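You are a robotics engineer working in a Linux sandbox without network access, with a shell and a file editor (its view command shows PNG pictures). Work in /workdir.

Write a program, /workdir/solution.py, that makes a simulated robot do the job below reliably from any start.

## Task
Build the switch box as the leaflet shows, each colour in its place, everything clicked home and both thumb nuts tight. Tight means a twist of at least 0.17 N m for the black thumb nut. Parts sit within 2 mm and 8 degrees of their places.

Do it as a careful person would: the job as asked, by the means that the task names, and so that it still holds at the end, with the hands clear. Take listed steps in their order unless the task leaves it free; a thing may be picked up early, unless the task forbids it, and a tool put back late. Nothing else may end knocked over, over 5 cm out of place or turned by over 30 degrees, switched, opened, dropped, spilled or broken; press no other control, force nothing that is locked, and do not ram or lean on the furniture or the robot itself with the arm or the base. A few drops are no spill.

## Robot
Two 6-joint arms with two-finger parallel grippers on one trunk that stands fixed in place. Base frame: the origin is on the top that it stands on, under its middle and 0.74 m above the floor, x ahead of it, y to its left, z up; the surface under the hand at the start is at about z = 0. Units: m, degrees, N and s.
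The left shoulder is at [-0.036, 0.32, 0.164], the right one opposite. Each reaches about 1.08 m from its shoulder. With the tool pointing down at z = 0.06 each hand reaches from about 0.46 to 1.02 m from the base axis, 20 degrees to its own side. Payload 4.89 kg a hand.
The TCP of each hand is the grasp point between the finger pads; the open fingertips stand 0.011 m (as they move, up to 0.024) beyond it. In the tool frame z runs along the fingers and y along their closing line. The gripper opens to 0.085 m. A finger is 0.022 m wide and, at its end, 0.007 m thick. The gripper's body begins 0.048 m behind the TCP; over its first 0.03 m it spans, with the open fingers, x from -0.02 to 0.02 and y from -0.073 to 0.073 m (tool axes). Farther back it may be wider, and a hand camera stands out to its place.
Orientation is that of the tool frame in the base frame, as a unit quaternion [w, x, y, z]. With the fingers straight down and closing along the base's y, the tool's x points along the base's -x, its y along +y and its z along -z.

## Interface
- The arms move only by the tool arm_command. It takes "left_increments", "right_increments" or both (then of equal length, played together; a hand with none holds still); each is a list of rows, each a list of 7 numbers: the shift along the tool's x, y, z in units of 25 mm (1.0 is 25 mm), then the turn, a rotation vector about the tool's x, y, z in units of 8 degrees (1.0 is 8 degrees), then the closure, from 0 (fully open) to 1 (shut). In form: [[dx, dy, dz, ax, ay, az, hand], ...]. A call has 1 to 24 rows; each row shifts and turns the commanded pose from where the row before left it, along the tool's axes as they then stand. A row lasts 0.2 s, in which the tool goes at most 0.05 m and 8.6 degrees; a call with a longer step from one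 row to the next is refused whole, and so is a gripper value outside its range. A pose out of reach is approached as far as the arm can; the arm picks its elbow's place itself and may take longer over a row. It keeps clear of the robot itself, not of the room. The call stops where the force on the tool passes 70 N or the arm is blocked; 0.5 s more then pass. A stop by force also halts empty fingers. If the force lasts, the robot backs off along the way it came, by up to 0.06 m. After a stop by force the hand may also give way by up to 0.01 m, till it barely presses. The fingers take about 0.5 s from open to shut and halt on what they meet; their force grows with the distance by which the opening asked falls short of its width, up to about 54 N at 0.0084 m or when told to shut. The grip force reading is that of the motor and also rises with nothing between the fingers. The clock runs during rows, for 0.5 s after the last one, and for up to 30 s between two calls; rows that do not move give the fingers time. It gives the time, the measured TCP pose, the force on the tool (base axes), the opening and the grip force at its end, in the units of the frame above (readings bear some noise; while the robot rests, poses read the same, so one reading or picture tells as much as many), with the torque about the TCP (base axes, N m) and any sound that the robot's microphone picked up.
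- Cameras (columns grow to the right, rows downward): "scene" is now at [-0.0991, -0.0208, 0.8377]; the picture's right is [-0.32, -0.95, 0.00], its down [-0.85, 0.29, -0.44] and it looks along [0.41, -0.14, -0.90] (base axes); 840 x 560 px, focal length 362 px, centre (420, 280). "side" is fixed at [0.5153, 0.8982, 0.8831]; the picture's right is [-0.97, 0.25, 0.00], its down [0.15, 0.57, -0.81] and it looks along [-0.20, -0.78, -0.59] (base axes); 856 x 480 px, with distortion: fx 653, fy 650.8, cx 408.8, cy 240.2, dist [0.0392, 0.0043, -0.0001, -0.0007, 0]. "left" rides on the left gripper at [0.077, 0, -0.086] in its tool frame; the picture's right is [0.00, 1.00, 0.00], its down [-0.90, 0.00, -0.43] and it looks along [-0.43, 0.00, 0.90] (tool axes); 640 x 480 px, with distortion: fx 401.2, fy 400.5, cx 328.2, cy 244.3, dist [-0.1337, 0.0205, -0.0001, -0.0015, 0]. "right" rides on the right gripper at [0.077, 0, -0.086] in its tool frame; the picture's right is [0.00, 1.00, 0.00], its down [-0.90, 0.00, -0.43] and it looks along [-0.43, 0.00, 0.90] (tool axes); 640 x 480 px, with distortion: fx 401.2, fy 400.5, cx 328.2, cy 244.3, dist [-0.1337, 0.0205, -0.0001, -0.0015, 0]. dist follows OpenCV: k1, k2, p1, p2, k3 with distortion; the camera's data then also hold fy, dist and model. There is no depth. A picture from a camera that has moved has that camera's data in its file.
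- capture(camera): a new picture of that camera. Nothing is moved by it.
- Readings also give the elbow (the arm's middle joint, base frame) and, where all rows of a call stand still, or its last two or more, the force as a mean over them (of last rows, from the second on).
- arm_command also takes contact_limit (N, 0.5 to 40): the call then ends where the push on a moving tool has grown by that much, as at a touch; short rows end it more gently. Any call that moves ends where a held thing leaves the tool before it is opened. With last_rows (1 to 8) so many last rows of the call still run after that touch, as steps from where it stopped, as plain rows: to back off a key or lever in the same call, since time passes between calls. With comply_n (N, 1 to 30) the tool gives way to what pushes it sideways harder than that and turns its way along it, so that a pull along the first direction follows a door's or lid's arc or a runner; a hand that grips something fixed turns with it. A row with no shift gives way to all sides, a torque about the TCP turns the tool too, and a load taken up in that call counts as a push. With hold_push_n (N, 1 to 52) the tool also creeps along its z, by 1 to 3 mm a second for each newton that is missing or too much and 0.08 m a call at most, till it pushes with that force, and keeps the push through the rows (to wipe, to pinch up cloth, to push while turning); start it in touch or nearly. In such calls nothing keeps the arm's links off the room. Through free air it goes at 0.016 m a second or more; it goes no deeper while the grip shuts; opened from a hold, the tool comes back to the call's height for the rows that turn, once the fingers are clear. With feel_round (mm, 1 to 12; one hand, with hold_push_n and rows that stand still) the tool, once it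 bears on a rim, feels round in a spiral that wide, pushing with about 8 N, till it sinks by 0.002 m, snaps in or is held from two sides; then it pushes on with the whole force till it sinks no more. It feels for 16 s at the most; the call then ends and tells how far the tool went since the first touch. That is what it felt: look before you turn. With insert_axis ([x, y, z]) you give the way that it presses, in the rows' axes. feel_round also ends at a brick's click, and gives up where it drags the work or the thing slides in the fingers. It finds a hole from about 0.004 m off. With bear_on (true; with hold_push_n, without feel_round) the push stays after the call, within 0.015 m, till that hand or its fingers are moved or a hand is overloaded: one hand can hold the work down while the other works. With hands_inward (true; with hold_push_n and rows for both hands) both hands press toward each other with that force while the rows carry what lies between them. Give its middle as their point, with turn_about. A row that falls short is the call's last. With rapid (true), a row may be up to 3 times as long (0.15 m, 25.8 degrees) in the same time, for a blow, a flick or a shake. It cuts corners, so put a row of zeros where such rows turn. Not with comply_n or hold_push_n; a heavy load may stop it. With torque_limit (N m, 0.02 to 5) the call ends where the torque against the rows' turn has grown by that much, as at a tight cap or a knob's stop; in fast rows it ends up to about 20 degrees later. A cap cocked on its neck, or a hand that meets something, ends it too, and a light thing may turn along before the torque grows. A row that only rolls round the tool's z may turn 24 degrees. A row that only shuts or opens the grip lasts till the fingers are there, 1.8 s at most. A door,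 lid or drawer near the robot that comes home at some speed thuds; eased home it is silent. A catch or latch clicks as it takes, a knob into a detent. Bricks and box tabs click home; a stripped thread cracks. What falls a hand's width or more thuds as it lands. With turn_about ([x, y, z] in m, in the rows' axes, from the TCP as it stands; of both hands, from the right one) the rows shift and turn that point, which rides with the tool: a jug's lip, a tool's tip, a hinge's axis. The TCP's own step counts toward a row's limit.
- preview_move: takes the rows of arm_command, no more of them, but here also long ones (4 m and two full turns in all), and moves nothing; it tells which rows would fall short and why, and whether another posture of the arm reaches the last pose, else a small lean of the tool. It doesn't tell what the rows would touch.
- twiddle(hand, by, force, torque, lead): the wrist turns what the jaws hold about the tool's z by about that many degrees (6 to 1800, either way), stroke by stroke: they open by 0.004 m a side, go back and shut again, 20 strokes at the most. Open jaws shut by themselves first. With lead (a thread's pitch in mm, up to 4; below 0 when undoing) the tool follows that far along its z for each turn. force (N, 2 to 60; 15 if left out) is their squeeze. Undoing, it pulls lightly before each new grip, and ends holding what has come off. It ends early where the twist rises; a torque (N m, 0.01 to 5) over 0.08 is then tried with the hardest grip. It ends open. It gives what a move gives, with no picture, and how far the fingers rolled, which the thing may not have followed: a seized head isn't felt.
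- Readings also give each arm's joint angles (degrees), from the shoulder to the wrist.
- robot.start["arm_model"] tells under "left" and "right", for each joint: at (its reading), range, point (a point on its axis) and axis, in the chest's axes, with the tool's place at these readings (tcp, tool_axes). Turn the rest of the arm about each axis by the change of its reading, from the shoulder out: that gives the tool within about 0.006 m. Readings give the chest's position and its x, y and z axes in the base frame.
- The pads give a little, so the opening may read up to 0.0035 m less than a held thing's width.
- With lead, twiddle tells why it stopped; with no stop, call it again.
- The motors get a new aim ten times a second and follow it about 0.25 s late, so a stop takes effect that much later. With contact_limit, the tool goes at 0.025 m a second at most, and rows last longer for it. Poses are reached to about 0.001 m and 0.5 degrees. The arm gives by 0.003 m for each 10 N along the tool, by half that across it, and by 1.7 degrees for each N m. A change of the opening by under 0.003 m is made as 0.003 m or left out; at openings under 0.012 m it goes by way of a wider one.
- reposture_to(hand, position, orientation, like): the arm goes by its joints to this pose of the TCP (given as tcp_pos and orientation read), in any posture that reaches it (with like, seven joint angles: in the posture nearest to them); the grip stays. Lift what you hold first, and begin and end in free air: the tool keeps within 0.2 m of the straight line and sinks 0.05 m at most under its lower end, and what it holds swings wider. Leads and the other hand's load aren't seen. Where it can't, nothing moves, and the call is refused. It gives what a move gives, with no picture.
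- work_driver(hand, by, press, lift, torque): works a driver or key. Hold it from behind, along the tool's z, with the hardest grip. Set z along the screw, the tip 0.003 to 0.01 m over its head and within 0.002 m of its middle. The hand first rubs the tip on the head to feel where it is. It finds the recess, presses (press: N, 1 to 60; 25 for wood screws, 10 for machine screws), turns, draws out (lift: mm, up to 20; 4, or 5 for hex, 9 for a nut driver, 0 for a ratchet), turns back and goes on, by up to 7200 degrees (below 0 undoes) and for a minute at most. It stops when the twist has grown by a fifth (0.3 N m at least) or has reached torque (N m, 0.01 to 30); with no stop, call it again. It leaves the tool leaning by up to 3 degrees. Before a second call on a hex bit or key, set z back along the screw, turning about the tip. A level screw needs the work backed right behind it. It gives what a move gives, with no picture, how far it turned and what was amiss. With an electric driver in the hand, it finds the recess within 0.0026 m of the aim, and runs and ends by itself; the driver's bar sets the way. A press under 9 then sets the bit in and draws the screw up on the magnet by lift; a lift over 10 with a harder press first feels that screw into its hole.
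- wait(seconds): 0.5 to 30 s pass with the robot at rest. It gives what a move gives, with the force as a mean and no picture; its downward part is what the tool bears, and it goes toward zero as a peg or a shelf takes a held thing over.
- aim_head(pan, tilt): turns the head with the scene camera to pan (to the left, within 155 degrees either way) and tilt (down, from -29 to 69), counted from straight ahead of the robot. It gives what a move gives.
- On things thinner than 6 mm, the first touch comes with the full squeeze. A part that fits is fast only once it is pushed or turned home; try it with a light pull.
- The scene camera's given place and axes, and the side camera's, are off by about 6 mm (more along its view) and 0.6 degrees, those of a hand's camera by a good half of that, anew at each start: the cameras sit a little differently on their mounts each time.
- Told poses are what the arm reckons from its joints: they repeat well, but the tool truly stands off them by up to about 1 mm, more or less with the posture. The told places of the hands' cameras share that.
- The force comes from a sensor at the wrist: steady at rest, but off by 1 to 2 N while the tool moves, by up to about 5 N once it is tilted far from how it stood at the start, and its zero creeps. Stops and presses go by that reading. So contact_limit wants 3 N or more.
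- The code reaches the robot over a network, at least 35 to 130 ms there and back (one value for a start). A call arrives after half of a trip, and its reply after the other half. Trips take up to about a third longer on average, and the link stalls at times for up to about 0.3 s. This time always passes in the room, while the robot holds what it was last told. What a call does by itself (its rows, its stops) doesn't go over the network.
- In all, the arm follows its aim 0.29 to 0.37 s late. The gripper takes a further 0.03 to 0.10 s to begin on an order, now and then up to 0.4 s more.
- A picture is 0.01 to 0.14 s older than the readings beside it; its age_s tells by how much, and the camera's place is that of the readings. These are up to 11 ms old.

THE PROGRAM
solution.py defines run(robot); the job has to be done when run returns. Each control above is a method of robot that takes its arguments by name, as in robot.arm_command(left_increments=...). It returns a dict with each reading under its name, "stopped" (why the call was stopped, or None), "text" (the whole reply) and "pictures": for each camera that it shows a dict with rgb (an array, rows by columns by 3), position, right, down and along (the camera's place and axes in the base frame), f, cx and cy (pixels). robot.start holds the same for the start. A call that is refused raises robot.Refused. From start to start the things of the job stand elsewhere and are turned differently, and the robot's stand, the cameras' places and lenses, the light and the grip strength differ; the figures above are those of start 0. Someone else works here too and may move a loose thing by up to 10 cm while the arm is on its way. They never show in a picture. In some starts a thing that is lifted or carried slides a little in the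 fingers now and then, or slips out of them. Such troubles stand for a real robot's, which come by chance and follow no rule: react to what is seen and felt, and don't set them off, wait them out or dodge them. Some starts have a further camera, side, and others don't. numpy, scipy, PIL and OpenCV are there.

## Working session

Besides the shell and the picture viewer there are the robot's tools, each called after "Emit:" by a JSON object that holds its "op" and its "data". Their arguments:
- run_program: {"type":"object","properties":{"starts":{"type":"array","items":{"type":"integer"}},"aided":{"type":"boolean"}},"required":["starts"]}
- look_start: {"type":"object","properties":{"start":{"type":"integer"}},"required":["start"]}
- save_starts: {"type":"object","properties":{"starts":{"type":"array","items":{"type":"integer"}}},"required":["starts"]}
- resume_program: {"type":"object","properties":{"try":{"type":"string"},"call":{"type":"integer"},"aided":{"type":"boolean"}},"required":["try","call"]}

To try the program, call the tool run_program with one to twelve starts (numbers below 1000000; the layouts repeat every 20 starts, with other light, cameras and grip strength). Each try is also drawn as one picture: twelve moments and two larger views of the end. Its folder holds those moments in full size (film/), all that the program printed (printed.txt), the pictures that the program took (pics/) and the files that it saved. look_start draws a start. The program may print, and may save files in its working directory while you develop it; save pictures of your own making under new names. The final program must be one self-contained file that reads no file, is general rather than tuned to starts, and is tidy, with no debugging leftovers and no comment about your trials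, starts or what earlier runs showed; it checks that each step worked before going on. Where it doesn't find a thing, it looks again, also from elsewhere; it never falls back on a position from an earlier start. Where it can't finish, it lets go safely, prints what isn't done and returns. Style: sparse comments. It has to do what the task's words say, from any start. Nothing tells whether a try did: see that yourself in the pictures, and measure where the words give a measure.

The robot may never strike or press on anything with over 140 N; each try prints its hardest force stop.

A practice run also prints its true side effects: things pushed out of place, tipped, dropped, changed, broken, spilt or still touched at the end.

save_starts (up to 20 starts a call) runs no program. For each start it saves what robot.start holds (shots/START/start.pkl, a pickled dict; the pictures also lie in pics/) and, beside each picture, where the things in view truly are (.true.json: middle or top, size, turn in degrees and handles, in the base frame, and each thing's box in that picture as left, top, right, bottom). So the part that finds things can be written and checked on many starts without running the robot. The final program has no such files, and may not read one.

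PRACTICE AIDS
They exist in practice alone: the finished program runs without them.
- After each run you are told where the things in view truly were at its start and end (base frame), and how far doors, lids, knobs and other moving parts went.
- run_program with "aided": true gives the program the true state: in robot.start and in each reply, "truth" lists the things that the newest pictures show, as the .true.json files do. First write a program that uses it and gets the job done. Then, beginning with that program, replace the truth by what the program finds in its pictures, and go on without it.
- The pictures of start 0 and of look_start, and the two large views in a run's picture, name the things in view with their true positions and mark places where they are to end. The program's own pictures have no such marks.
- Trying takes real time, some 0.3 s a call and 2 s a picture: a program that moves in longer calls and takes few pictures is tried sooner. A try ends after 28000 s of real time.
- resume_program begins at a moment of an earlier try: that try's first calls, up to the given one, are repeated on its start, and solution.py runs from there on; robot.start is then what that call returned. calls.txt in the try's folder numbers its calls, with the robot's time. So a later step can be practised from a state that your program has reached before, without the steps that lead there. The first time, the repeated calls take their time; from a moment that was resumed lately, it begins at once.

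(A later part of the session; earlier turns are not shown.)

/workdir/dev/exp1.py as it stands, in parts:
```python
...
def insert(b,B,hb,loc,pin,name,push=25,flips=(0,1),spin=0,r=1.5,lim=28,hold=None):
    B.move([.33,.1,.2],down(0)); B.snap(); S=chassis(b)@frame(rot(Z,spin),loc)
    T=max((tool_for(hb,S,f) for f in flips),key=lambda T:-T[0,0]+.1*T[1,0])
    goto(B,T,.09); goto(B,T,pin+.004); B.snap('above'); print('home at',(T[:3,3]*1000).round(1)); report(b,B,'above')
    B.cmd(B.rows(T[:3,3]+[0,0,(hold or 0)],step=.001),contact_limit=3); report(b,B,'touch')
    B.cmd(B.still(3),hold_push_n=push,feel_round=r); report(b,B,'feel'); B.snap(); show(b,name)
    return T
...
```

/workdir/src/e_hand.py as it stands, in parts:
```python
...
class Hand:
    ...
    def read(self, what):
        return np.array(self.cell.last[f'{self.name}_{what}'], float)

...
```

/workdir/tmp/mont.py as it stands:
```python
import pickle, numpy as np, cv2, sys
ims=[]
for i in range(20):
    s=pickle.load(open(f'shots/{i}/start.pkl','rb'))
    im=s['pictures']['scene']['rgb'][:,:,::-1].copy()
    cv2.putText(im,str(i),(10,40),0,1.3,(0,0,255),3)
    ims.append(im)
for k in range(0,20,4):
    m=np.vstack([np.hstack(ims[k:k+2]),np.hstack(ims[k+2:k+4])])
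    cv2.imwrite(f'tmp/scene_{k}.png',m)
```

```bash
cd /workdir; ls; wc -l src/* dev/*; cat src/a_core.py src/b_kin.py src/c_view.py
```

```text
dev
pics
runs
shots
solution.py
src
start0
tmp
  148 src/a_core.py
  109 src/b_kin.py
   41 src/c_view.py
  236 src/e_hand.py
   43 dev/ba.py
   42 dev/base0.py
   61 dev/base1.py
   36 dev/cam.py
   81 dev/exp1.py
    4 dev/last.sh
   16 dev/lay.py
   16 dev/meas.py
   20 dev/mont.py
   28 dev/survey0.py
   16 dev/t_fing.py
   15 dev/t_grip.py
   11 dev/t_kin.py
   14 dev/t_pole.py
   12 dev/t_room.py
  949 total
import itertools

import cv2
import numpy as np
from scipy.optimize import least_squares
from scipy.spatial.transform import Rotation

X, Y, Z = np.eye(3)
MM = 0.001
DOWN = np.diag([-1.0, 1.0, -1.0])


class Trouble(Exception):
    """A step did not work; it may be tried again."""


# ---------------------------------------------------------------- geometry

def unit(v):
    v = np.asarray(v, float)
    return v / np.maximum(np.linalg.norm(v, axis=-1, keepdims=True), 1e-12)


def norm(v):
    return np.linalg.norm(v, axis=-1)


def cross(a, b):
    a, b = np.asarray(a, float), np.asarray(b, float)
    return a[..., [1, 2, 0]] * b[..., [2, 0, 1]] - a[..., [2, 0, 1]] * b[..., [1, 2, 0]]


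def dot(a, b):
    return (a * b).sum(-1)


def expm(v):
    return cv2.Rodrigues(np.asarray(v, float))[0]


def logm(R):
    return Rotation.from_matrix(R).as_rotvec()


def turn(axis, deg):
    return expm(unit(axis) * np.radians(deg))


def angle(Ra, Rb):
    return np.degrees(np.arccos(np.clip(((Ra * Rb).sum((-1, -2)) - 1) / 2, -1, 1)))


def frame(R=None, p=(0, 0, 0)):
    T = np.eye(4)
    if R is not None:
        T[:3, :3] = R
    T[:3, 3] = p
    return T


def inv(T):
    return frame(T[:3, :3].T, -T[:3, :3].T @ T[:3, 3])


def apply(T, points):
    return np.asarray(points, float) @ T[:3, :3].T + T[:3, 3]


def moved(T, shift):
    return frame(T[:3, :3], T[:3, 3] + shift)


def axes(y, z):
    z = unit(z)
    x = unit(cross(y, z))
    return np.stack([x, cross(z, x), z], -1)


def heading(T):
    return np.degrees(np.arctan2(T[1, 0], T[0, 0]))


def flat(x, y, yaw, z=0.0):
    return frame(turn(Z, yaw), (x, y, z))


class Boxes:
    """Oriented boxes: centres, axes (as columns) and half sizes."""

    def __init__(self, c=(), R=(), h=()):
        self.c = np.reshape(c, (-1, 3))
        self.R = np.reshape(R, (-1, 3, 3))
        self.h = np.reshape(h, (-1, 3))

    @staticmethod
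    def spans(rows):
        """From rows of x0, x1, y0, y1, z0, z1 in millimetres."""
        r = np.reshape(rows, (-1, 3, 2)) * MM
        return Boxes(r.mean(2), np.tile(np.eye(3), (len(r), 1, 1)), abs(r[..., 1] - r[..., 0]) / 2)

    def __add__(self, other):
        return Boxes(np.r_[self.c, other.c], np.r_[self.R, other.R], np.r_[self.h, other.h])

    def __getitem__(self, which):
        return Boxes(self.c[which], self.R[which], self.h[which])

    def __len__(self):
        return len(self.c)

    def at(self, T):
        """Copies at one or more poses, pose by pose."""
        T = np.reshape(T, (-1, 4, 4))
        c = np.einsum('tij,bj->tbi', T[:, :3, :3], self.c) + T[:, None, :3, 3]
        return Boxes(c, T[:, None, :3, :3] @ self.R, np.tile(self.h, (len(T), 1)))

    def grown(self, by):
        return Boxes(self.c, self.R, self.h + by)

    def reach(self):
        return np.einsum('bij,bj->bi', abs(self.R), self.h)

    def corners(self):
        signs = np.array(list(itertools.product((-1, 1), repeat=3)))
        return self.c[:, None] + np.einsum('bij,bkj->bki', self.R, signs * self.h[:, None])

    def distance(self, points):
        """From each point to the nearest box."""
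        if not len(self):
            return np.ones(np.shape(points)[:-1])
        local = np.einsum('...bi,bij->...bj', np.asarray(points)[..., None, :] - self.c, self.R)
        over = abs(local) - self.h
        return (norm(np.maximum(over, 0)) + np.minimum(over.max(-1), 0)).min(-1)

    def gaps(self, other, cap=0.03):
        """For each box a lower bound of its distance to the others; below zero where they overlap."""
        out = np.full(len(self), cap)
        if not len(other) or not len(self):
            return out
        near = abs(self.c[:, None] - other.c) < self.reach()[:, None] + other.reach() + cap
        i, j = np.nonzero(near.all(-1))
        A, B = self.R[i].transpose(0, 2, 1), other.R[j].transpose(0, 2, 1)
        mixed = cross(A[:, :, None], B[:, None]).reshape(-1, 9, 3)
        ways = np.concatenate([A, B, unit(mixed)], 1)
        gap = (abs(ways @ (self.c[i] - other.c[j])[..., None]) - abs(ways @ self.R[i]) @ self.h[i][..., None]
               - abs(ways @ other.R[j]) @ other.h[j][..., None])[..., 0]
        gap[:, 6:][norm(mixed) < 1e-3] = -1
        np.minimum.at(out, i, gap.max(1))
        return out


# ---------------------------------------------------------------- arm and hand models

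class Linkage:
    """Closed-form kinematics of one arm, in the posture family that it starts in."""

    def __init__(self, model, chest):
        joints = [0, 1, 3, 4, 5, 6]
        point = np.array(model['point'])[joints] + chest
        across = np.array(model['axis'])[1]
        self.limits = np.array(model['range'])[joints]
        self.base = point[0]
        self.side = np.sign(self.base[1])
        self.upper, self.fore = norm(cross(point[2:4] - point[1:3], across))
        self.offset = dot(point[4] - point[0], across)
        self.link = abs(dot(point[5] - point[4], np.array(model['axis'])[5]))
        self.tool = norm(np.array(model['tcp']) + chest - point[4] - self.link * self.side * np.array(model['axis'])[5])

    def chain(self, q):
        """Tool pose, the joints' places and the axis across the arm's plane."""
        a = np.radians(q)
        u = np.stack([np.cos(a[..., 0]), -self.side * np.sin(a[..., 0]), 0 * a[..., 0]], -1)
        n = cross(Z, u)

        def way(lean):
            return np.sin(lean)[..., None] * u + np.cos(lean)[..., None] * Z

        elbow = self.base + self.upper * way(a[..., 1])
        wrist = elbow + self.fore * way(a[..., 1] + a[..., 2])
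        e = way(a[..., 1] + a[..., 2] - a[..., 3] + np.pi / 2)
        centre = wrist + self.offset * n + self.link * e
        z = np.sin(a[..., 4:5]) * cross(n, e) - self.side * np.cos(a[..., 4:5]) * n
        x = -np.cos(a[..., 5:]) * e + self.side * np.sin(a[..., 5:]) * cross(z, e)
        T = np.zeros(a.shape[:-1] + (4, 4))
        T[..., :3, :] = np.stack([x, cross(z, x), z, centre + self.tool * z], -1)
        T[..., 3, 3] = 1
        return T, elbow, wrist, centre, n

    def forward(self, q):
        return self.chain(q)[0]

    def inverse(self, T, spare=2.0):
        """Joint angles for one or more poses; NaN where out of reach."""
        x, z = T[..., :3, 0], T[..., :3, 2]
        centre = T[..., :3, 3] - self.tool * z - self.base
        with np.errstate(invalid='ignore'):
            yaw = np.arctan2(centre[..., 1], centre[..., 0]) - np.arcsin(self.offset / norm(centre[..., :2]))
            u = np.stack([np.cos(yaw), np.sin(yaw), 0 * yaw], -1)
            n = cross(Z, u)
            e = unit(cross(z, n))
            wrist = centre - self.link * e
            out, up = dot(wrist, u), wrist[..., 2]
            bend = np.arccos((out ** 2 + up ** 2 - self.upper ** 2 - self.fore ** 2) / (2 * self.upper * self.fore))
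            lean = np.arctan2(out, up) - np.arctan2(self.fore * np.sin(bend), self.upper + self.fore * np.cos(bend))
            pitch = (lean + bend + np.pi / 2 - np.arctan2(dot(e, u), e[..., 2]) + 1.3) % (2 * np.pi) - 1.3
            roll = np.arctan2(self.side * dot(x, cross(z, e)), -dot(x, e))
            q = np.degrees(np.stack([-self.side * yaw, lean, bend, pitch, np.arccos(-self.side * dot(z, n)), roll], -1))
            good = ((q > self.limits[:, 0] + spare) & (q < self.limits[:, 1] - spare)).all(-1)
            good &= (q[..., 2] > 12) & (abs(q[..., 4] - 90) < 72) & (dot(centre, u) > 0.04)
        return np.where(good[..., None], q, np.nan)

    def balls(self, q):
        """Spheres that cover the links; also their radii and the link of each."""
        T, elbow, wrist, centre, n = self.chain(q)
        side = n * np.sign(self.offset)
        base = self.base + 0 * n
        corner = wrist + abs(self.offset) * side
        links = [(base * [1, 1, 0] + 0.02 * Z, base * [1, 1, 0] + 0.03 * Z, 0.078, 1),
                 (base * [1, 1, 0] + 0.07 * Z, base + 0.02 * Z, 0.064, 4),
                 (base + 0.04 * side, base + 0.15 * side, 0.068, 4),
                 (base + 0.138 * side, elbow + 0.138 * side, 0.056, 12),
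                 (elbow, elbow + 0.15 * side, 0.066, 5),
                 (elbow + 0.007 * side, wrist + 0.007 * side, 0.047, 12),
                 (wrist - 0.01 * side, corner, 0.047, 5),
                 (corner, centre, 0.047, 4),
                 (centre - 0.015 * T[..., :3, 2], centre + 0.1 * T[..., :3, 2], 0.044, 5)]
        places = [a[..., None, :] + np.linspace(0, 1, k)[:, None] * (b - a)[..., None, :] for a, b, _, k in links]
        counts = [link[3] for link in links]
        return np.concatenate(places, -2), np.repeat([link[2] for link in links], counts), np.repeat(range(9), counts)


def tip(width):
    """How far the fingertips stand beyond the TCP."""
    return np.interp(width / MM, [13, 20.7, 25.5, 33.7, 42.9, 57, 70, 85], [24.6, 24.3, 24, 23.4, 22.3, 19.9, 16.6, 11.1]) * MM


def strut(a, b, wide, thick):
    a, b = np.array([0, *a]) * MM, np.array([0, *b]) * MM
    return Boxes((a + b) / 2, axes(cross(b - a, X), b - a), (wide * MM, thick * MM, norm(b - a) / 2))


def gripper(width):
    """The hand in the tool frame; the first four boxes are the fingertips."""
    h, t, s = width / 2 / MM, tip(width) / MM, width / 0.085
    out = Boxes.spans([[-11, 11, k * h, k * (h + 7), t - 38, t] for k in (-1, 1)]
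                      + [[-8.5, 8.5, k * (h + 7), k * (h + 13.5), t - 44, t - 6] for k in (-1, 1)]
                      + [[-13.5, 13.5, k * (h + 1), k * (h + 26 + 5 * s), t - 60, t - 45] for k in (-1, 1)])
    for k in (-1, 1):
        out += strut((k * (h + 23 + 6 * s), t - 50), (k * (62 + 5 * s), -73 - 25 * s), 14, 7.5)
        out += strut((k * (h + 7), t - 52), (k * 13, -88), 19.5, 6)
    return out + Boxes.spans([[-20, 20, -30, 30, -62, -48], [-30, 30, -44, 44, -105, -62], [-38, 38, -38, 38, -150, -95],
                              [-56, -35, -18, 18, -127, -83], [36, 99, -19, 19, -122, -82]])


TABLE = Boxes.spans([-100, 800, -1500, 1500, -100, 0])
MAST = (Boxes.spans([[-50, 50, -30, 30, 0, 45], [-30, 30, -50, 50, 0, 45], [-40, 40, -40, 40, 0, 75],
                     [-135, 70, -33, 33, 68, 104], [-200, -50, -70, 70, 760, 900]])
        + Boxes((-0.085, 0, 0.45), turn(Y, -11.5), (0.028, 0.025, 0.37)))


# ---------------------------------------------------------------- pictures

def camera_pose(picture):
    u, _, v = np.linalg.svd(np.array([picture['right'], picture['down'], picture['along']], float).T)
    return frame(u @ v, picture['position'])


class View:
    """A picture with its lens and its place."""

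    def __init__(self, picture, T=None):
        self.rgb = np.ascontiguousarray(picture['rgb'][..., :3])
        self.T = camera_pose(picture) if T is None else T
        self.focal = np.array([picture['f'], picture.get('fy', picture['f'])], float)
        self.centre = np.array([picture['cx'], picture['cy']], float)
        self.dist = np.array(picture.get('dist', [0] * 5), float)
        self.size = np.array(self.rgb.shape[1::-1])
        self.screens = []
        self.cache = {}

    @property
    def eye(self):
        return self.T[:3, 3]

    def project(self, points):
        q = (np.asarray(points, float) - self.eye) @ self.T[:3, :3]
        depth = np.maximum(q[..., 2], 1e-3)
        x, y = q[..., 0] / depth, q[..., 1] / depth
        r = np.minimum(x * x + y * y, 2.0)
        k1, k2, p1, p2, k3 = self.dist
        gain = 1 + r * (k1 + r * (k2 + r * k3))
        bent = np.stack([x * gain + 2 * p1 * x * y + p2 * (r + 2 * x * x), y * gain + p1 * (r + 2 * y * y) + 2 * p2 * x * y], -1)
        return bent * self.focal + self.centre

    def inside(self, pixels, border=2):
        return ((pixels > border) & (pixels < self.size - 1 - border)).all(-1)

    def sample(self, image, pixels, how=cv2.INTER_LINEAR):
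        return cv2.remap(image, np.clip(pixels, -9, 9999).astype(np.float32), None, how)
```

```bash
cd /workdir; cat src/e_hand.py; cat dev/survey0.py; cat dev/mont.py dev/last.sh dev/lay.py
```

```text
# ---------------------------------------------------------------- moving

class Hand:
    """One arm: its commanded pose, its grip and its camera."""

    def __init__(self, cell, name):
        start = cell.robot.start
        model = start['arm_model'][name]
        self.cell, self.name = cell, name
        self.linkage = Linkage(model, np.array(start['chest position']))
        self.aim = self.pose
        self.opening = min(self.width, 0.085)
        self.load = None
        self.told = inv(self.pose) @ camera_pose(start['pictures'][name])
        self.mount = self.told

    def read(self, what):
        return np.array(self.cell.last[f'{self.name}_{what}'], float)

    @property
    def pose(self):
        return frame(Rotation.from_quat(np.roll(self.read('orientation'), -1)).as_matrix(), self.read('tcp_pos'))

    @property
    def width(self):
        return float(self.read('grip_width'))

    @property
    def force(self):
        return self.read('wrist_force')

    @property
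    def joints(self):
        return self.read('joint angles')[[0, 1, 3, 4, 5, 6]]

    @property
    def other(self):
        return next(hand for hand in self.cell.hands if hand is not self)

    def body(self, width=None):
        own = gripper(self.width if width is None else width)
        return own + self.load.shape.boxes.at(self.load.grip) if self.load else own

    def follow(self, poses, **options):
        """Play one row for each pose; returns why it was stopped, if it was."""
        closure = float(np.clip(1 - self.opening / 0.085, 0, 1))
        for first in range(0, len(poses), 24):
            rows = []
            for T in poses[first:first + 24]:
                rows.append(increment(self.aim, T) + [closure])
                self.aim = T
            stopped = self.cell.call('arm_command', **{self.name + '_increments': rows}, **options)
            if stopped or 'hold_push_n' in options:
                self.aim = frame(self.aim[:3, :3], self.pose[:3, 3]) if angle(self.aim[:3, :3], self.pose[:3, :3]) < 1 else self.pose
                return stopped
        return None

    def line(self, T, step=0.04, rest=0, **options):
        return self.follow(between(self.aim, T, step) + [T] * rest, **options)

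    def rest(self, rows=2, **options):
        return self.follow([self.aim] * rows, **options)

    def grip(self, opening):
        self.opening = opening
        self.rest(1)
        return self.width

    def resync(self):
        """In free air the measured pose has to be the commanded one; tells whether it was."""
        now = self.pose
        if norm(now[:3, 3] - self.aim[:3, 3]) < 0.002 and angle(now[:3, :3], self.aim[:3, :3]) < 1.0:
            return True
        self.aim = now
        return False

    def picture(self):
        shot = self.cell.robot.capture(camera=self.name)['pictures'][self.name]
        tool = camera_pose(shot) @ inv(self.told)
        view = View(shot, tool @ self.mount)
        view.tool, view.width, view.hand = tool, self.width, self.name
        return view

    def looking(self, target, distance, R, row=-0.2):
        """The tool pose with axes R whose camera sees the target from that distance."""
        sight = self.mount[:3, :3] @ unit([0, row, 1])
        return frame(R, target - R @ (self.mount[:3, 3] + distance * sight))


def increment(Ta, Tb):
    step = inv(Ta) @ Tb
    return [float(v) for v in (*step[:3, 3] / 0.025, *np.degrees(logm(step[:3, :3])) / 8)]


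def between(Ta, Tb, step=0.04):
    spin = logm(Ta[:3, :3].T @ Tb[:3, :3])
    shift = Tb[:3, 3] - Ta[:3, 3]
    n = max(1, int(np.ceil(max(norm(shift) / step, np.degrees(norm(spin)) / 8) - 1e-6)))
    return [frame(Ta[:3, :3] @ expm(spin * k / n), Ta[:3, 3] + shift * k / n) for k in range(1, n + 1)]


def spread(corners, step):
    parts = [np.linspace(a, b, int(abs(b - a).max() / step) + 2) for a, b in zip(corners, corners[1:])]
    return np.concatenate(parts)


class Cell:
    """Both arms and what stands round them."""

    def __init__(self, robot):
        self.robot, self.last = robot, robot.start
        self.hands = [Hand(self, 'left'), Hand(self, 'right')]
        self.furniture = Boxes.spans([[400, 700, -900, 900, 0, 145], [480, 700, -400, 500, 0, 270], [660, 900, -1500, 1500, 0, 1500]])
        self.things = []
        self.random = np.random.default_rng(1)

    def call(self, name, **arguments):
        self.last = getattr(self.robot, name)(**arguments)
        return self.last['stopped']

    def obstacles(self, skip=()):
        out = self.furniture
        for thing in self.things:
            if thing.T is not None and thing.grip is None and thing not in skip:
                out += thing.shape.boxes.at(thing.T)
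        return out

    def arm_gap(self, hand, q, body, room):
        """Spare room of the links and of the hand against the robot's own parts, for each posture."""
        places, radii, link = hand.linkage.balls(q)
        boxes = body.at(hand.linkage.forward(q))
        gap = ((room + TABLE + MAST).distance(places[:, link > 2]) - radii[link > 2]).min(1) - 0.012
        gap = np.minimum(gap, boxes.gaps(MAST).reshape(len(q), -1).min(1) - 0.008)
        for near, far in ((link < 4, link > 5), (link == 5, link == 8)):
            apart = norm(places[:, near, None] - places[:, None, far]) - radii[near, None] - radii[far]
            gap = np.minimum(gap, apart.min((1, 2)) - 0.008)
        T = hand.linkage.forward(q)
        local = np.einsum('nbi,nij->nbj', places[:, link < 6] - T[:, None, :3, 3], T[:, :3, :3])
        return np.minimum(gap, (body.distance(local) - radii[link < 6]).min(1) - 0.01)

    def mutual_gap(self, hand, q, body, still, still_body, hands=True):
        """Spare room against the other arm in the posture still."""
        places, radii, _ = hand.linkage.balls(q)
        theirs = hand.other.linkage.balls(still)[0]
        their_boxes = still_body.at(hand.other.linkage.forward(still))
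        T = hand.linkage.forward(q)
        local = np.einsum('nbi,nij->nbj', theirs - T[:, None, :3, 3], T[:, :3, :3])
        gap = (norm(places[:, :, None] - theirs) - radii[:, None] - radii).min((1, 2)) - 0.025
        gap = np.minimum(gap, (their_boxes.distance(places) - radii).min(1) - 0.015)
        gap = np.minimum(gap, (body.distance(local) - radii).min(1) - 0.015)
        if hands:
            gap = np.minimum(gap, body.at(T).gaps(their_boxes).reshape(len(q), -1).min(1) - 0.012)
        return gap

    def free(self, hand, q, body, room, still=None):
        """Spare room for travelling through these postures."""
        boxes = body.at(hand.linkage.forward(q))
        gap = np.minimum(boxes.gaps(room + TABLE).reshape(len(q), -1).min(1) - 0.012, self.arm_gap(hand, q, body, room))
        if still is not None:
            gap = np.minimum(gap, self.mutual_gap(hand, q, body, still, hand.other.body()))
        return gap

    def route(self, hand, goal, body, tries=60):
        """Postures that lead to the goal without coming nearer to anything than the ends are."""
        start, room, still = hand.joints, self.obstacles(), hand.other.joints
        ends = np.minimum(self.free(hand, np.array([start, goal]), body, room, still), 0) - 0.001

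        def passable(corners):
            for step in (9, 2):
                q = spread(corners, step)
                fade = [np.clip(1.5 - abs(q - end).max(1) / 10, 0, 1) for end in (start, goal)]
                if (self.free(hand, q, body, room, still) < np.minimum(ends[0] * fade[0], ends[1] * fade[1])).any():
                    return False
            return True

        def raised(q, by):
            return hand.linkage.inverse(moved(hand.linkage.forward(q), by * Z))

        options = [[], [raised((start + goal) / 2, 0.05)], [raised(start, 0.05), raised(goal, 0.05)],
                   [raised((start + goal) / 2, 0.15)], [raised(start, 0.12), raised(goal, 0.12)]]
        for k in range(tries):
            spots = [(start + goal) / 2] if k % 2 else [start, goal]
            vias = [q + self.random.normal(size=6) * [1, 1, 1, 1, 0.5, 1.5] * (10 + k / 3) - [0, 10, 0, 0, 0, 0] for q in spots]
            options.append([hand.linkage.inverse(hand.linkage.forward(q)) for q in vias])
        for vias in options:
            if np.isfinite(vias).all() and passable([start, *vias, goal]):
                return [*vias, goal]
        return None

    def drive(self, hand, corners, T=None, rest=0):
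        """Follow a path of postures with rows of the longest allowed length."""
        path = hand.linkage.forward(spread([hand.joints, *corners], 0.25))
        if T is not None:
            path = np.r_[path, [T]]
        rows, last = [], hand.aim
        for before, now in zip(path, path[1:]):
            if norm(now[:3, 3] - last[:3, 3]) > 0.048 or angle(now[:3, :3], last[:3, :3]) > 8.4:
                rows.append(before)
                last = before
        stopped = hand.follow(rows + [path[-1]] * (1 + rest))
        return hand.resync() and not stopped

    def step_aside(self, hand, postures, body, far=False):
        """Move this arm out of the way of the other one's postures."""
        start = hand.joints
        spots = [np.array([swing, lean, bend, lean + bend, 90, np.clip(start[5], -150, 150)])
                 for swing in (-70, -45, -20, 5, 30) for lean, bend in ((-12, 104), (-35, 108), (-55, 100))]
        spots.sort(key=lambda q: norm((q - start) * [1.5, 1.5, 1, 0.5, 0.3, 0]))
        for need in (0.12, 0.05, 0.01, -0.005)[0 if far else 1:]:
            for q in spots:
                if self.mutual_gap(hand.other, postures, body, q, hand.body(), False).min() > need:
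                    corners = self.route(hand, q, hand.body(), 20)
                    if corners:
                        return self.drive(hand, corners)
        return False

    def travel(self, hand, T, opening=None, then=(), rest=0, together=False):
        """Go to T by a clear way; the other arm also makes room for the poses that come then."""
        postures = hand.linkage.inverse(np.array([T, *then]))
        if not np.isfinite(postures).all():
            raise Trouble('out of reach')
        body = hand.body() if opening is None else hand.body() + gripper(opening)
        other = hand.other
        if not together and self.mutual_gap(hand, postures, body, other.joints, other.body()).min() < 0.005:
            self.step_aside(other, postures, body)
        for attempt in range(3):
            corners = self.route(hand, postures[0], body, 60 if attempt or together else 6)
            if corners:
                hand.opening = hand.opening if opening is None else opening
                if self.drive(hand, corners, T, rest) or norm(hand.pose[:3, 3] - T[:3, 3]) < 0.004 and not hand.line(T):
                    return
            if not together:
                self.step_aside(other, spread([hand.joints, postures[0]], 8), body, far=attempt > 0)
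        raise Trouble('no clear way')

import pickle,time
def tilted(yaw,pitch=0,roll=0): return turn(Z,yaw)@turn(X,roll)@turn(Y,pitch)@DOWN
def run(robot):
    cell=Cell(robot); LOG=[]; t0=time.time(); truth={}
    def shot(hand,tag):
        r=robot.capture(camera=hand.name); p=dict(r['pictures'][hand.name]); p['rgb']=cv2.imencode('.png',p['rgb'])[1]
        p.update(tag=tag,hand=hand.name,width=hand.width,pose=hand.pose,q=hand.joints,oq=hand.other.joints,ow=hand.other.width); LOG.append(p)
        for t in r.get('truth') or []: truth[t['name'],tuple(t['centre'])]=t
    for hand in cell.hands:
        p=hand.aim[:3,3]; hand.line(frame(hand.aim[:3,:3],(min(p[0],.52),p[1],max(p[2],.33))))
    plan={'left':[(.42,.12,0,8,.43,.085),(.36,.38,40,5,.42,.05),(.18,.25,90,8,.40,.02),(.16,.05,105,10,.38,.085),(.36,-.08,-80,8,.42,.085),(.16,-.15,-100,10,.38,.085),(.25,-.36,-90,5,.42,.085)],
          'right':[(.35,-.58,-70,5,.43,.085),(.47,-.38,-10,8,.44,.05),(.47,-.12,0,8,.44,.085),(.22,-.25,-80,10,.40,.085),(.15,-.08,-105,10,.38,.02),(.33,.05,80,8,.42,.085)]}
    for hand in cell.hands:
        for x,y,yaw,pitch,d,w in plan[hand.name]:
            T=hand.looking(np.array([x,y,0]),d,tilted(yaw,pitch),-.15)
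            try: cell.travel(hand,T,w,rest=1)
            except Trouble as e: print('trouble',hand.name,x,y,e,T[:3,3],cell.last['stopped']); continue
            shot(hand,'survey')
    cell.furniture=Boxes.spans([[470, 700, -900, 900, 0, 100], [520, 700, -400, 500, 0, 200], [680, 900, -1500, 1500, 0, 1500]])
    for t in list(truth.values()):
        c=np.array(t['centre'])
        if t['size'][0]<.1 and c[0]<.42 and (c[2]>.012 or t['tilt'] not in (0,84,87,90) ):
            hand=cell.hands[int(np.linalg.norm(c[:2]-[.06,-.42])>.36)]
            for yaw in (-60,0,60):
                try: cell.travel(hand,hand.looking(c,.21,tilted(yaw,0),-.2),.085,rest=1); shot(hand,t['name'])
                except Trouble as e: pass
    pickle.dump(dict(views=LOG,truth=list(truth.values()),start={k:v for k,v in robot.start.items() if k!='truth'}),open('log.pkl','wb'))
import sys, cv2, numpy as np
# usage: mont.py out cols scale [flip] [crop=x0,y0,x1,y1] files...
a=sys.argv[1:]; out,cols,sc=a[0],int(a[1]),float(a[2]); fs=a[3:]
flip=False; crop=None
while fs[0]=='flip' or fs[0].startswith('crop='):
    if fs[0]=='flip': flip=True
    else: crop=[int(x) for x in fs[0][5:].split(',')]
    fs=fs[1:]
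ims=[]
for f in fs:
    im=cv2.imread(f)
    if crop: im=im[crop[1]:crop[3],crop[0]:crop[2]]
    if flip: im=im[::-1,::-1]
    im=cv2.resize(im,None,fx=sc,fy=sc,interpolation=cv2.INTER_CUBIC if sc>1 else cv2.INTER_AREA)
    cv2.putText(im,f.split('/')[-1][:-4],(3,14),0,0.5,(255,0,255),1)
    ims.append(im)
H=max(i.shape[0] for i in ims);W=max(i.shape[1] for i in ims)
ims=[cv2.copyMakeBorder(i,0,H-i.shape[0],0,W-i.shape[1],0) for i in ims]
while len(ims)%cols: ims.append(np.zeros_like(ims[0]))
cv2.imwrite(out,np.vstack([np.hstack(ims[i:i+cols]) for i in range(0,len(ims),cols)]))
#!/bin/bash
# montage of the pictures of the newest run: last.sh cols scale [crop]
R=$(ls -d /workdir/runs/* | tail -1)
python3 /workdir/dev/mont.py /workdir/tmp/m.png $1 $2 $3 $(ls $R/pics/*.png | grep -v /000_)
import json,glob,pickle,numpy as np
def layout(s):
    out={}
    for f in sorted(glob.glob(f'/workdir/shots/{s}/pics/*.true.json')):
        for t in json.load(open(f))['things']: out[(t['name'],tuple(t['centre']))]=t
    return list(out.values())
if __name__=='__main__':
    names=set()
    for s in range(20):
        d=pickle.load(open(f'/workdir/shots/{s}/start.pkl','rb')); L=layout(s)
        names|={t['name'] for t in L}
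        print(s,len(L),d['chest position'],d['arm_model']['left']['point'][0],d['arm_model']['right']['point'][0],d['left_joint angles'],d['right_joint angles'],d['left_tcp_pos'],d['right_tcp_pos'])
        for t in L:
            c=np.array(t['centre'][:2]); rl=np.linalg.norm(c-[.06,.42]); rr=np.linalg.norm(c-[.06,-.42]); rp=np.linalg.norm(c)
            if (rr<.3 and rl>.8) or rp<.14 or (rl<.3 and rr>.8): print('     ',t['name'],t['centre'],'rl %.3f rr %.3f pole %.3f'%(rl,rr,rp))
    print(names)
```

```bash
cd /workdir; cat > dev/data.py <<'EOF'
import pickle,glob,cv2,numpy as np,sys
def src(*names):
    g={}
    for n in names: exec(compile(open(f'/workdir/src/{n}.py').read(),f'/workdir/src/{n}.py','exec'),g)
    return g
def load(layout):
    d=glob.glob(f'/workdir/runs/01[67]_start{20+layout}')[0]
    L=pickle.load(open(d+'/log.pkl','rb'))
    for v in L['views']: v['rgb']=cv2.imdecode(v['rgb'],cv2.IMREAD_COLOR)
    return L
def sheet(ims,cols,path,scale=1):
    ims=[cv2.resize(i,None,fx=scale,fy=scale,interpolation=cv2.INTER_AREA if scale<1 else cv2.INTER_CUBIC) if scale!=1 else i for i in ims]
    ims=[i if i.ndim==3 else np.dstack([i]*3) for i in ims]
    H=max(i.shape[0] for i in ims);W=max(i.shape[1] for i in ims)
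    ims=[cv2.copyMakeBorder(i,0,H-i.shape[0],0,W-i.shape[1],0) for i in ims]
    while len(ims)%cols: ims.append(np.zeros_like(ims[0]))
    cv2.imwrite(path,np.vstack([np.hstack(ims[i:i+cols]) for i in range(0,len(ims),cols)])[...,::-1])
EOF
python3 -c "
import sys; sys.path.insert(0,'dev')
from data import *
L=load(2); print([(v['tag'],v['hand']) for v in L['views']]); print({k:v for k,v in L['views'][0].items() if k!='rgb'})
sheet([v['rgb'] for v in L['views'] if v['tag']=='survey'],4,'tmp/m.png',0.7)
for t in L['truth']: print(t)
"
```

```text
[('survey', 'left'), ('survey', 'left'), ('survey', 'left'), ('survey', 'left'), ('survey', 'left'), ('survey', 'left'), ('survey', 'right'), ('survey', 'right'), ('survey', 'right'), ('survey', 'right'), ('survey', 'right'), ('survey', 'right'), ('panel voltmeter', 'right'), ('panel voltmeter', 'right'), ('panel voltmeter', 'right')]
{'position': array([0.3537, 0.1202, 0.425 ]), 'right': array([-0.0016,  1.    , -0.0047]), 'down': array([0.9542, 0.003 , 0.2991]), 'along': array([ 0.2991, -0.0039, -0.9542]), 'f': 401.2, 'cx': 328.2, 'cy': 244.3, 'fy': 400.5, 'dist': array([-1.337e-01,  2.050e-02, -1.000e-04, -1.500e-03,  0.000e+00]), 'model': 'radial', 'age_s': 0.092, 'tag': 'survey', 'hand': 'left', 'width': 0.0852, 'pose': array([[-9.90208939e-01, -4.19616890e-04, -1.39592552e-01,
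         4.17600000e-01],
       [ 4.19616890e-04,  9.99982016e-01, -5.98253794e-03,
         1.19800000e-01],
       [ 1.39592552e-01, -5.98253794e-03, -9.90190956e-01,
         3.29200000e-01],
       [ 0.00000000e+00,  0.00000000e+00,  0.00000000e+00,
         1.00000000e+00]]), 'q': array([21.6, -2.3, 93.3, 83.7, 86.8, 21.5]), 'oq': array([-4.3, -5.5, 97.7, 92.2, 90. , -4.2]), 'ow': 0.0852}
{'name': 'steel chassis', 'centre': [0.305, 0.14, 0.036], 'size': [0.25, 0.06, 0.072], 'yaw': -90.0, 'tilt': 0, 'foot_top_z': [0.0, 0.072]}
{'name': 'grey cover', 'centre': [0.302, 0.463, 0.028], 'size': [0.22, 0.056, 0.056], 'yaw': 115.0, 'tilt': 0, 'foot_top_z': [0.0, 0.056]}
{'name': 'brown blade fuse', 'centre': [0.373, 0.008, 0.002], 'size': [0.005, 0.019, 0.019], 'yaw': -37.0, 'tilt': 87, 'foot_top_z': [-0.001, 0.005]}
{'name': 'red blade fuse', 'centre': [0.362, 0.131, 0.002], 'size': [0.005, 0.019, 0.019], 'yaw': 25.0, 'tilt': 87, 'foot_top_z': [-0.001, 0.005]}
{'name': 'blue blade fuse', 'centre': [0.37, -0.292, 0.002], 'size': [0.005, 0.019, 0.019], 'yaw': 60.0, 'tilt': 87, 'foot_top_z': [-0.001, 0.005]}
{'name': 'yellow blade fuse', 'centre': [0.136, -0.111, 0.002], 'size': [0.005, 0.019, 0.019], 'yaw': -131.0, 'tilt': 87, 'foot_top_z': [-0.001, 0.005]}
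{'name': 'plug-in relay', 'centre': [0.437, -0.028, 0.008], 'size': [0.023, 0.015, 0.032], 'yaw': -103.0, 'tilt': 90, 'foot_top_z': [0.0, 0.015]}
{'name': 'black thumb nut', 'centre': [0.178, 0.052, 0.008], 'size': [0.025, 0.025, 0.016], 'yaw': 33.0, 'tilt': 0, 'foot_top_z': [0.0, 0.016]}
{'name': 'black thumb nut', 'centre': [0.222, -0.11, 0.008], 'size': [0.025, 0.025, 0.016], 'yaw': 36.0, 'tilt': 0, 'foot_top_z': [0.0, 0.016]}
{'name': 'panel voltmeter', 'centre': [0.309, -0.043, 0.024], 'size': [0.048, 0.029, 0.021], 'yaw': -171.0, 'tilt': 0, 'foot_top_z': [0.013, 0.034]}
{'name': 'red rocker switch', 'centre': [0.133, -0.185, 0.007], 'size': [0.015, 0.021, 0.028], 'yaw': -87.0, 'tilt': 84, 'foot_top_z': [-0.002, 0.016]}
{'name': 'green rocker switch', 'centre': [0.409, 0.175, 0.007], 'size': [0.015, 0.021, 0.028], 'yaw': 24.0, 'tilt': 84, 'foot_top_z': [-0.002, 0.016]}
{'name': 'yellow rocker switch', 'centre': [0.068, 0.061, 0.007], 'size': [0.015, 0.021, 0.028], 'yaw': -97.0, 'tilt': 84, 'foot_top_z': [-0.002, 0.016]}
{'name': 'blue rocker switch', 'centre': [0.434, 0.236, 0.007], 'size': [0.015, 0.021, 0.028], 'yaw': -104.0, 'tilt': 84, 'foot_top_z': [-0.002, 0.016]}
{'name': 'red pilot lamp', 'centre': [0.456, 0.182, 0.006], 'size': [0.013, 0.013, 0.028], 'yaw': -1.0, 'tilt': 84, 'foot_top_z': [-0.002, 0.014]}
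{'name': 'green pilot lamp', 'centre': [0.18, 0.149, 0.006], 'size': [0.013, 0.013, 0.028], 'yaw': 92.0, 'tilt': 84, 'foot_top_z': [-0.003, 0.015]}
```

View /workdir/tmp/m.png

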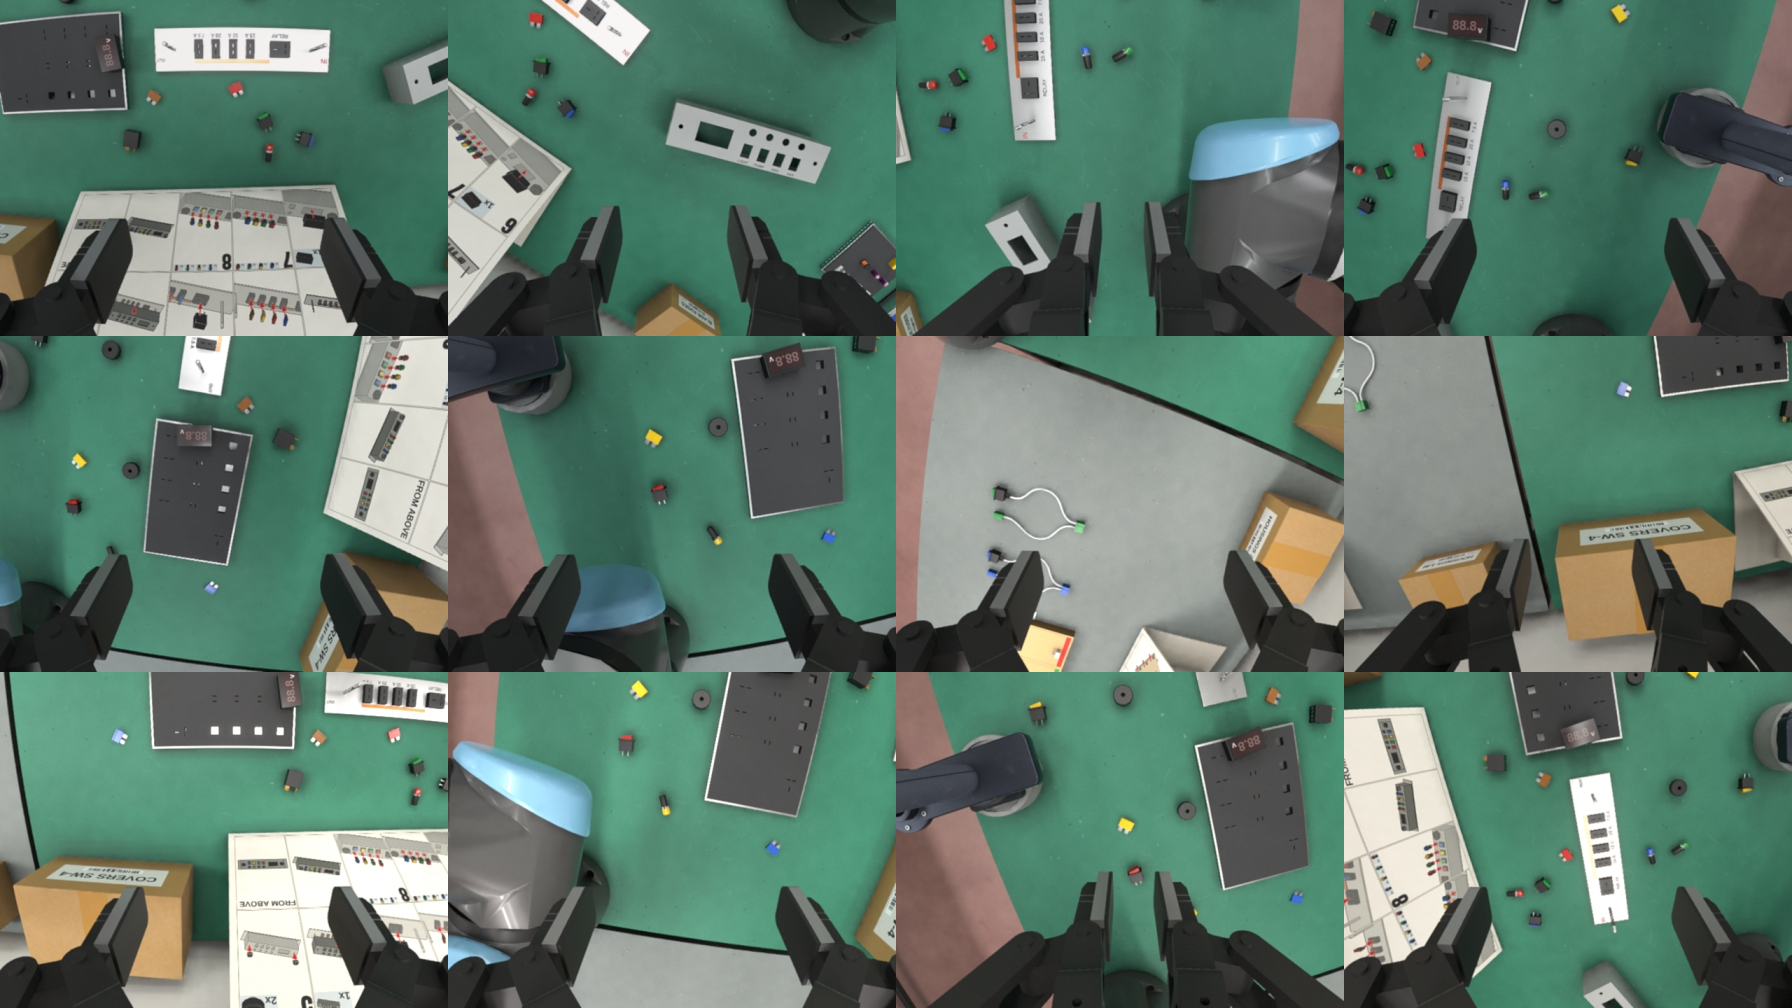

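```bash
cd /workdir; python3 -c "
import sys; sys.path.insert(0,'dev')
from data import *
ims=[]
for s in range(20):
    L=load(s); print(s,len([v for v in L['views'] if v['tag']=='survey']),L['views'][0]['f'],L['views'][0]['dist'][:2]); ims.append(L['views'][0 if s%2 else 4]['rgb'])
sheet(ims,5,'tmp/m.png',0.58)
"
```

```text
0 13 401.2 [-0.1337  0.0205]
1 13 401.2 [-0.1337  0.0205]
2 12 401.2 [-0.1337  0.0205]
3 12 401.2 [-0.1337  0.0205]
4 13 401.2 [-0.1337  0.0205]
5 13 401.2 [-0.1337  0.0205]
6 12 401.2 [-0.1337  0.0205]
7 12 401.2 [-0.1337  0.0205]
8 13 401.2 [-0.1337  0.0205]
9 13 401.2 [-0.1337  0.0205]
10 13 401.2 [-0.1337  0.0205]
11 12 401.2 [-0.1337  0.0205]
12 12 401.2 [-0.1337  0.0205]
13 13 401.2 [-0.1337  0.0205]
14 12 401.2 [-0.1337  0.0205]
15 12 401.2 [-0.1337  0.0205]
16 12 401.2 [-0.1337  0.0205]
17 12 401.2 [-0.1337  0.0205]
18 12 401.2 [-0.1337  0.0205]
19 13 401.2 [-0.1337  0.0205]
```

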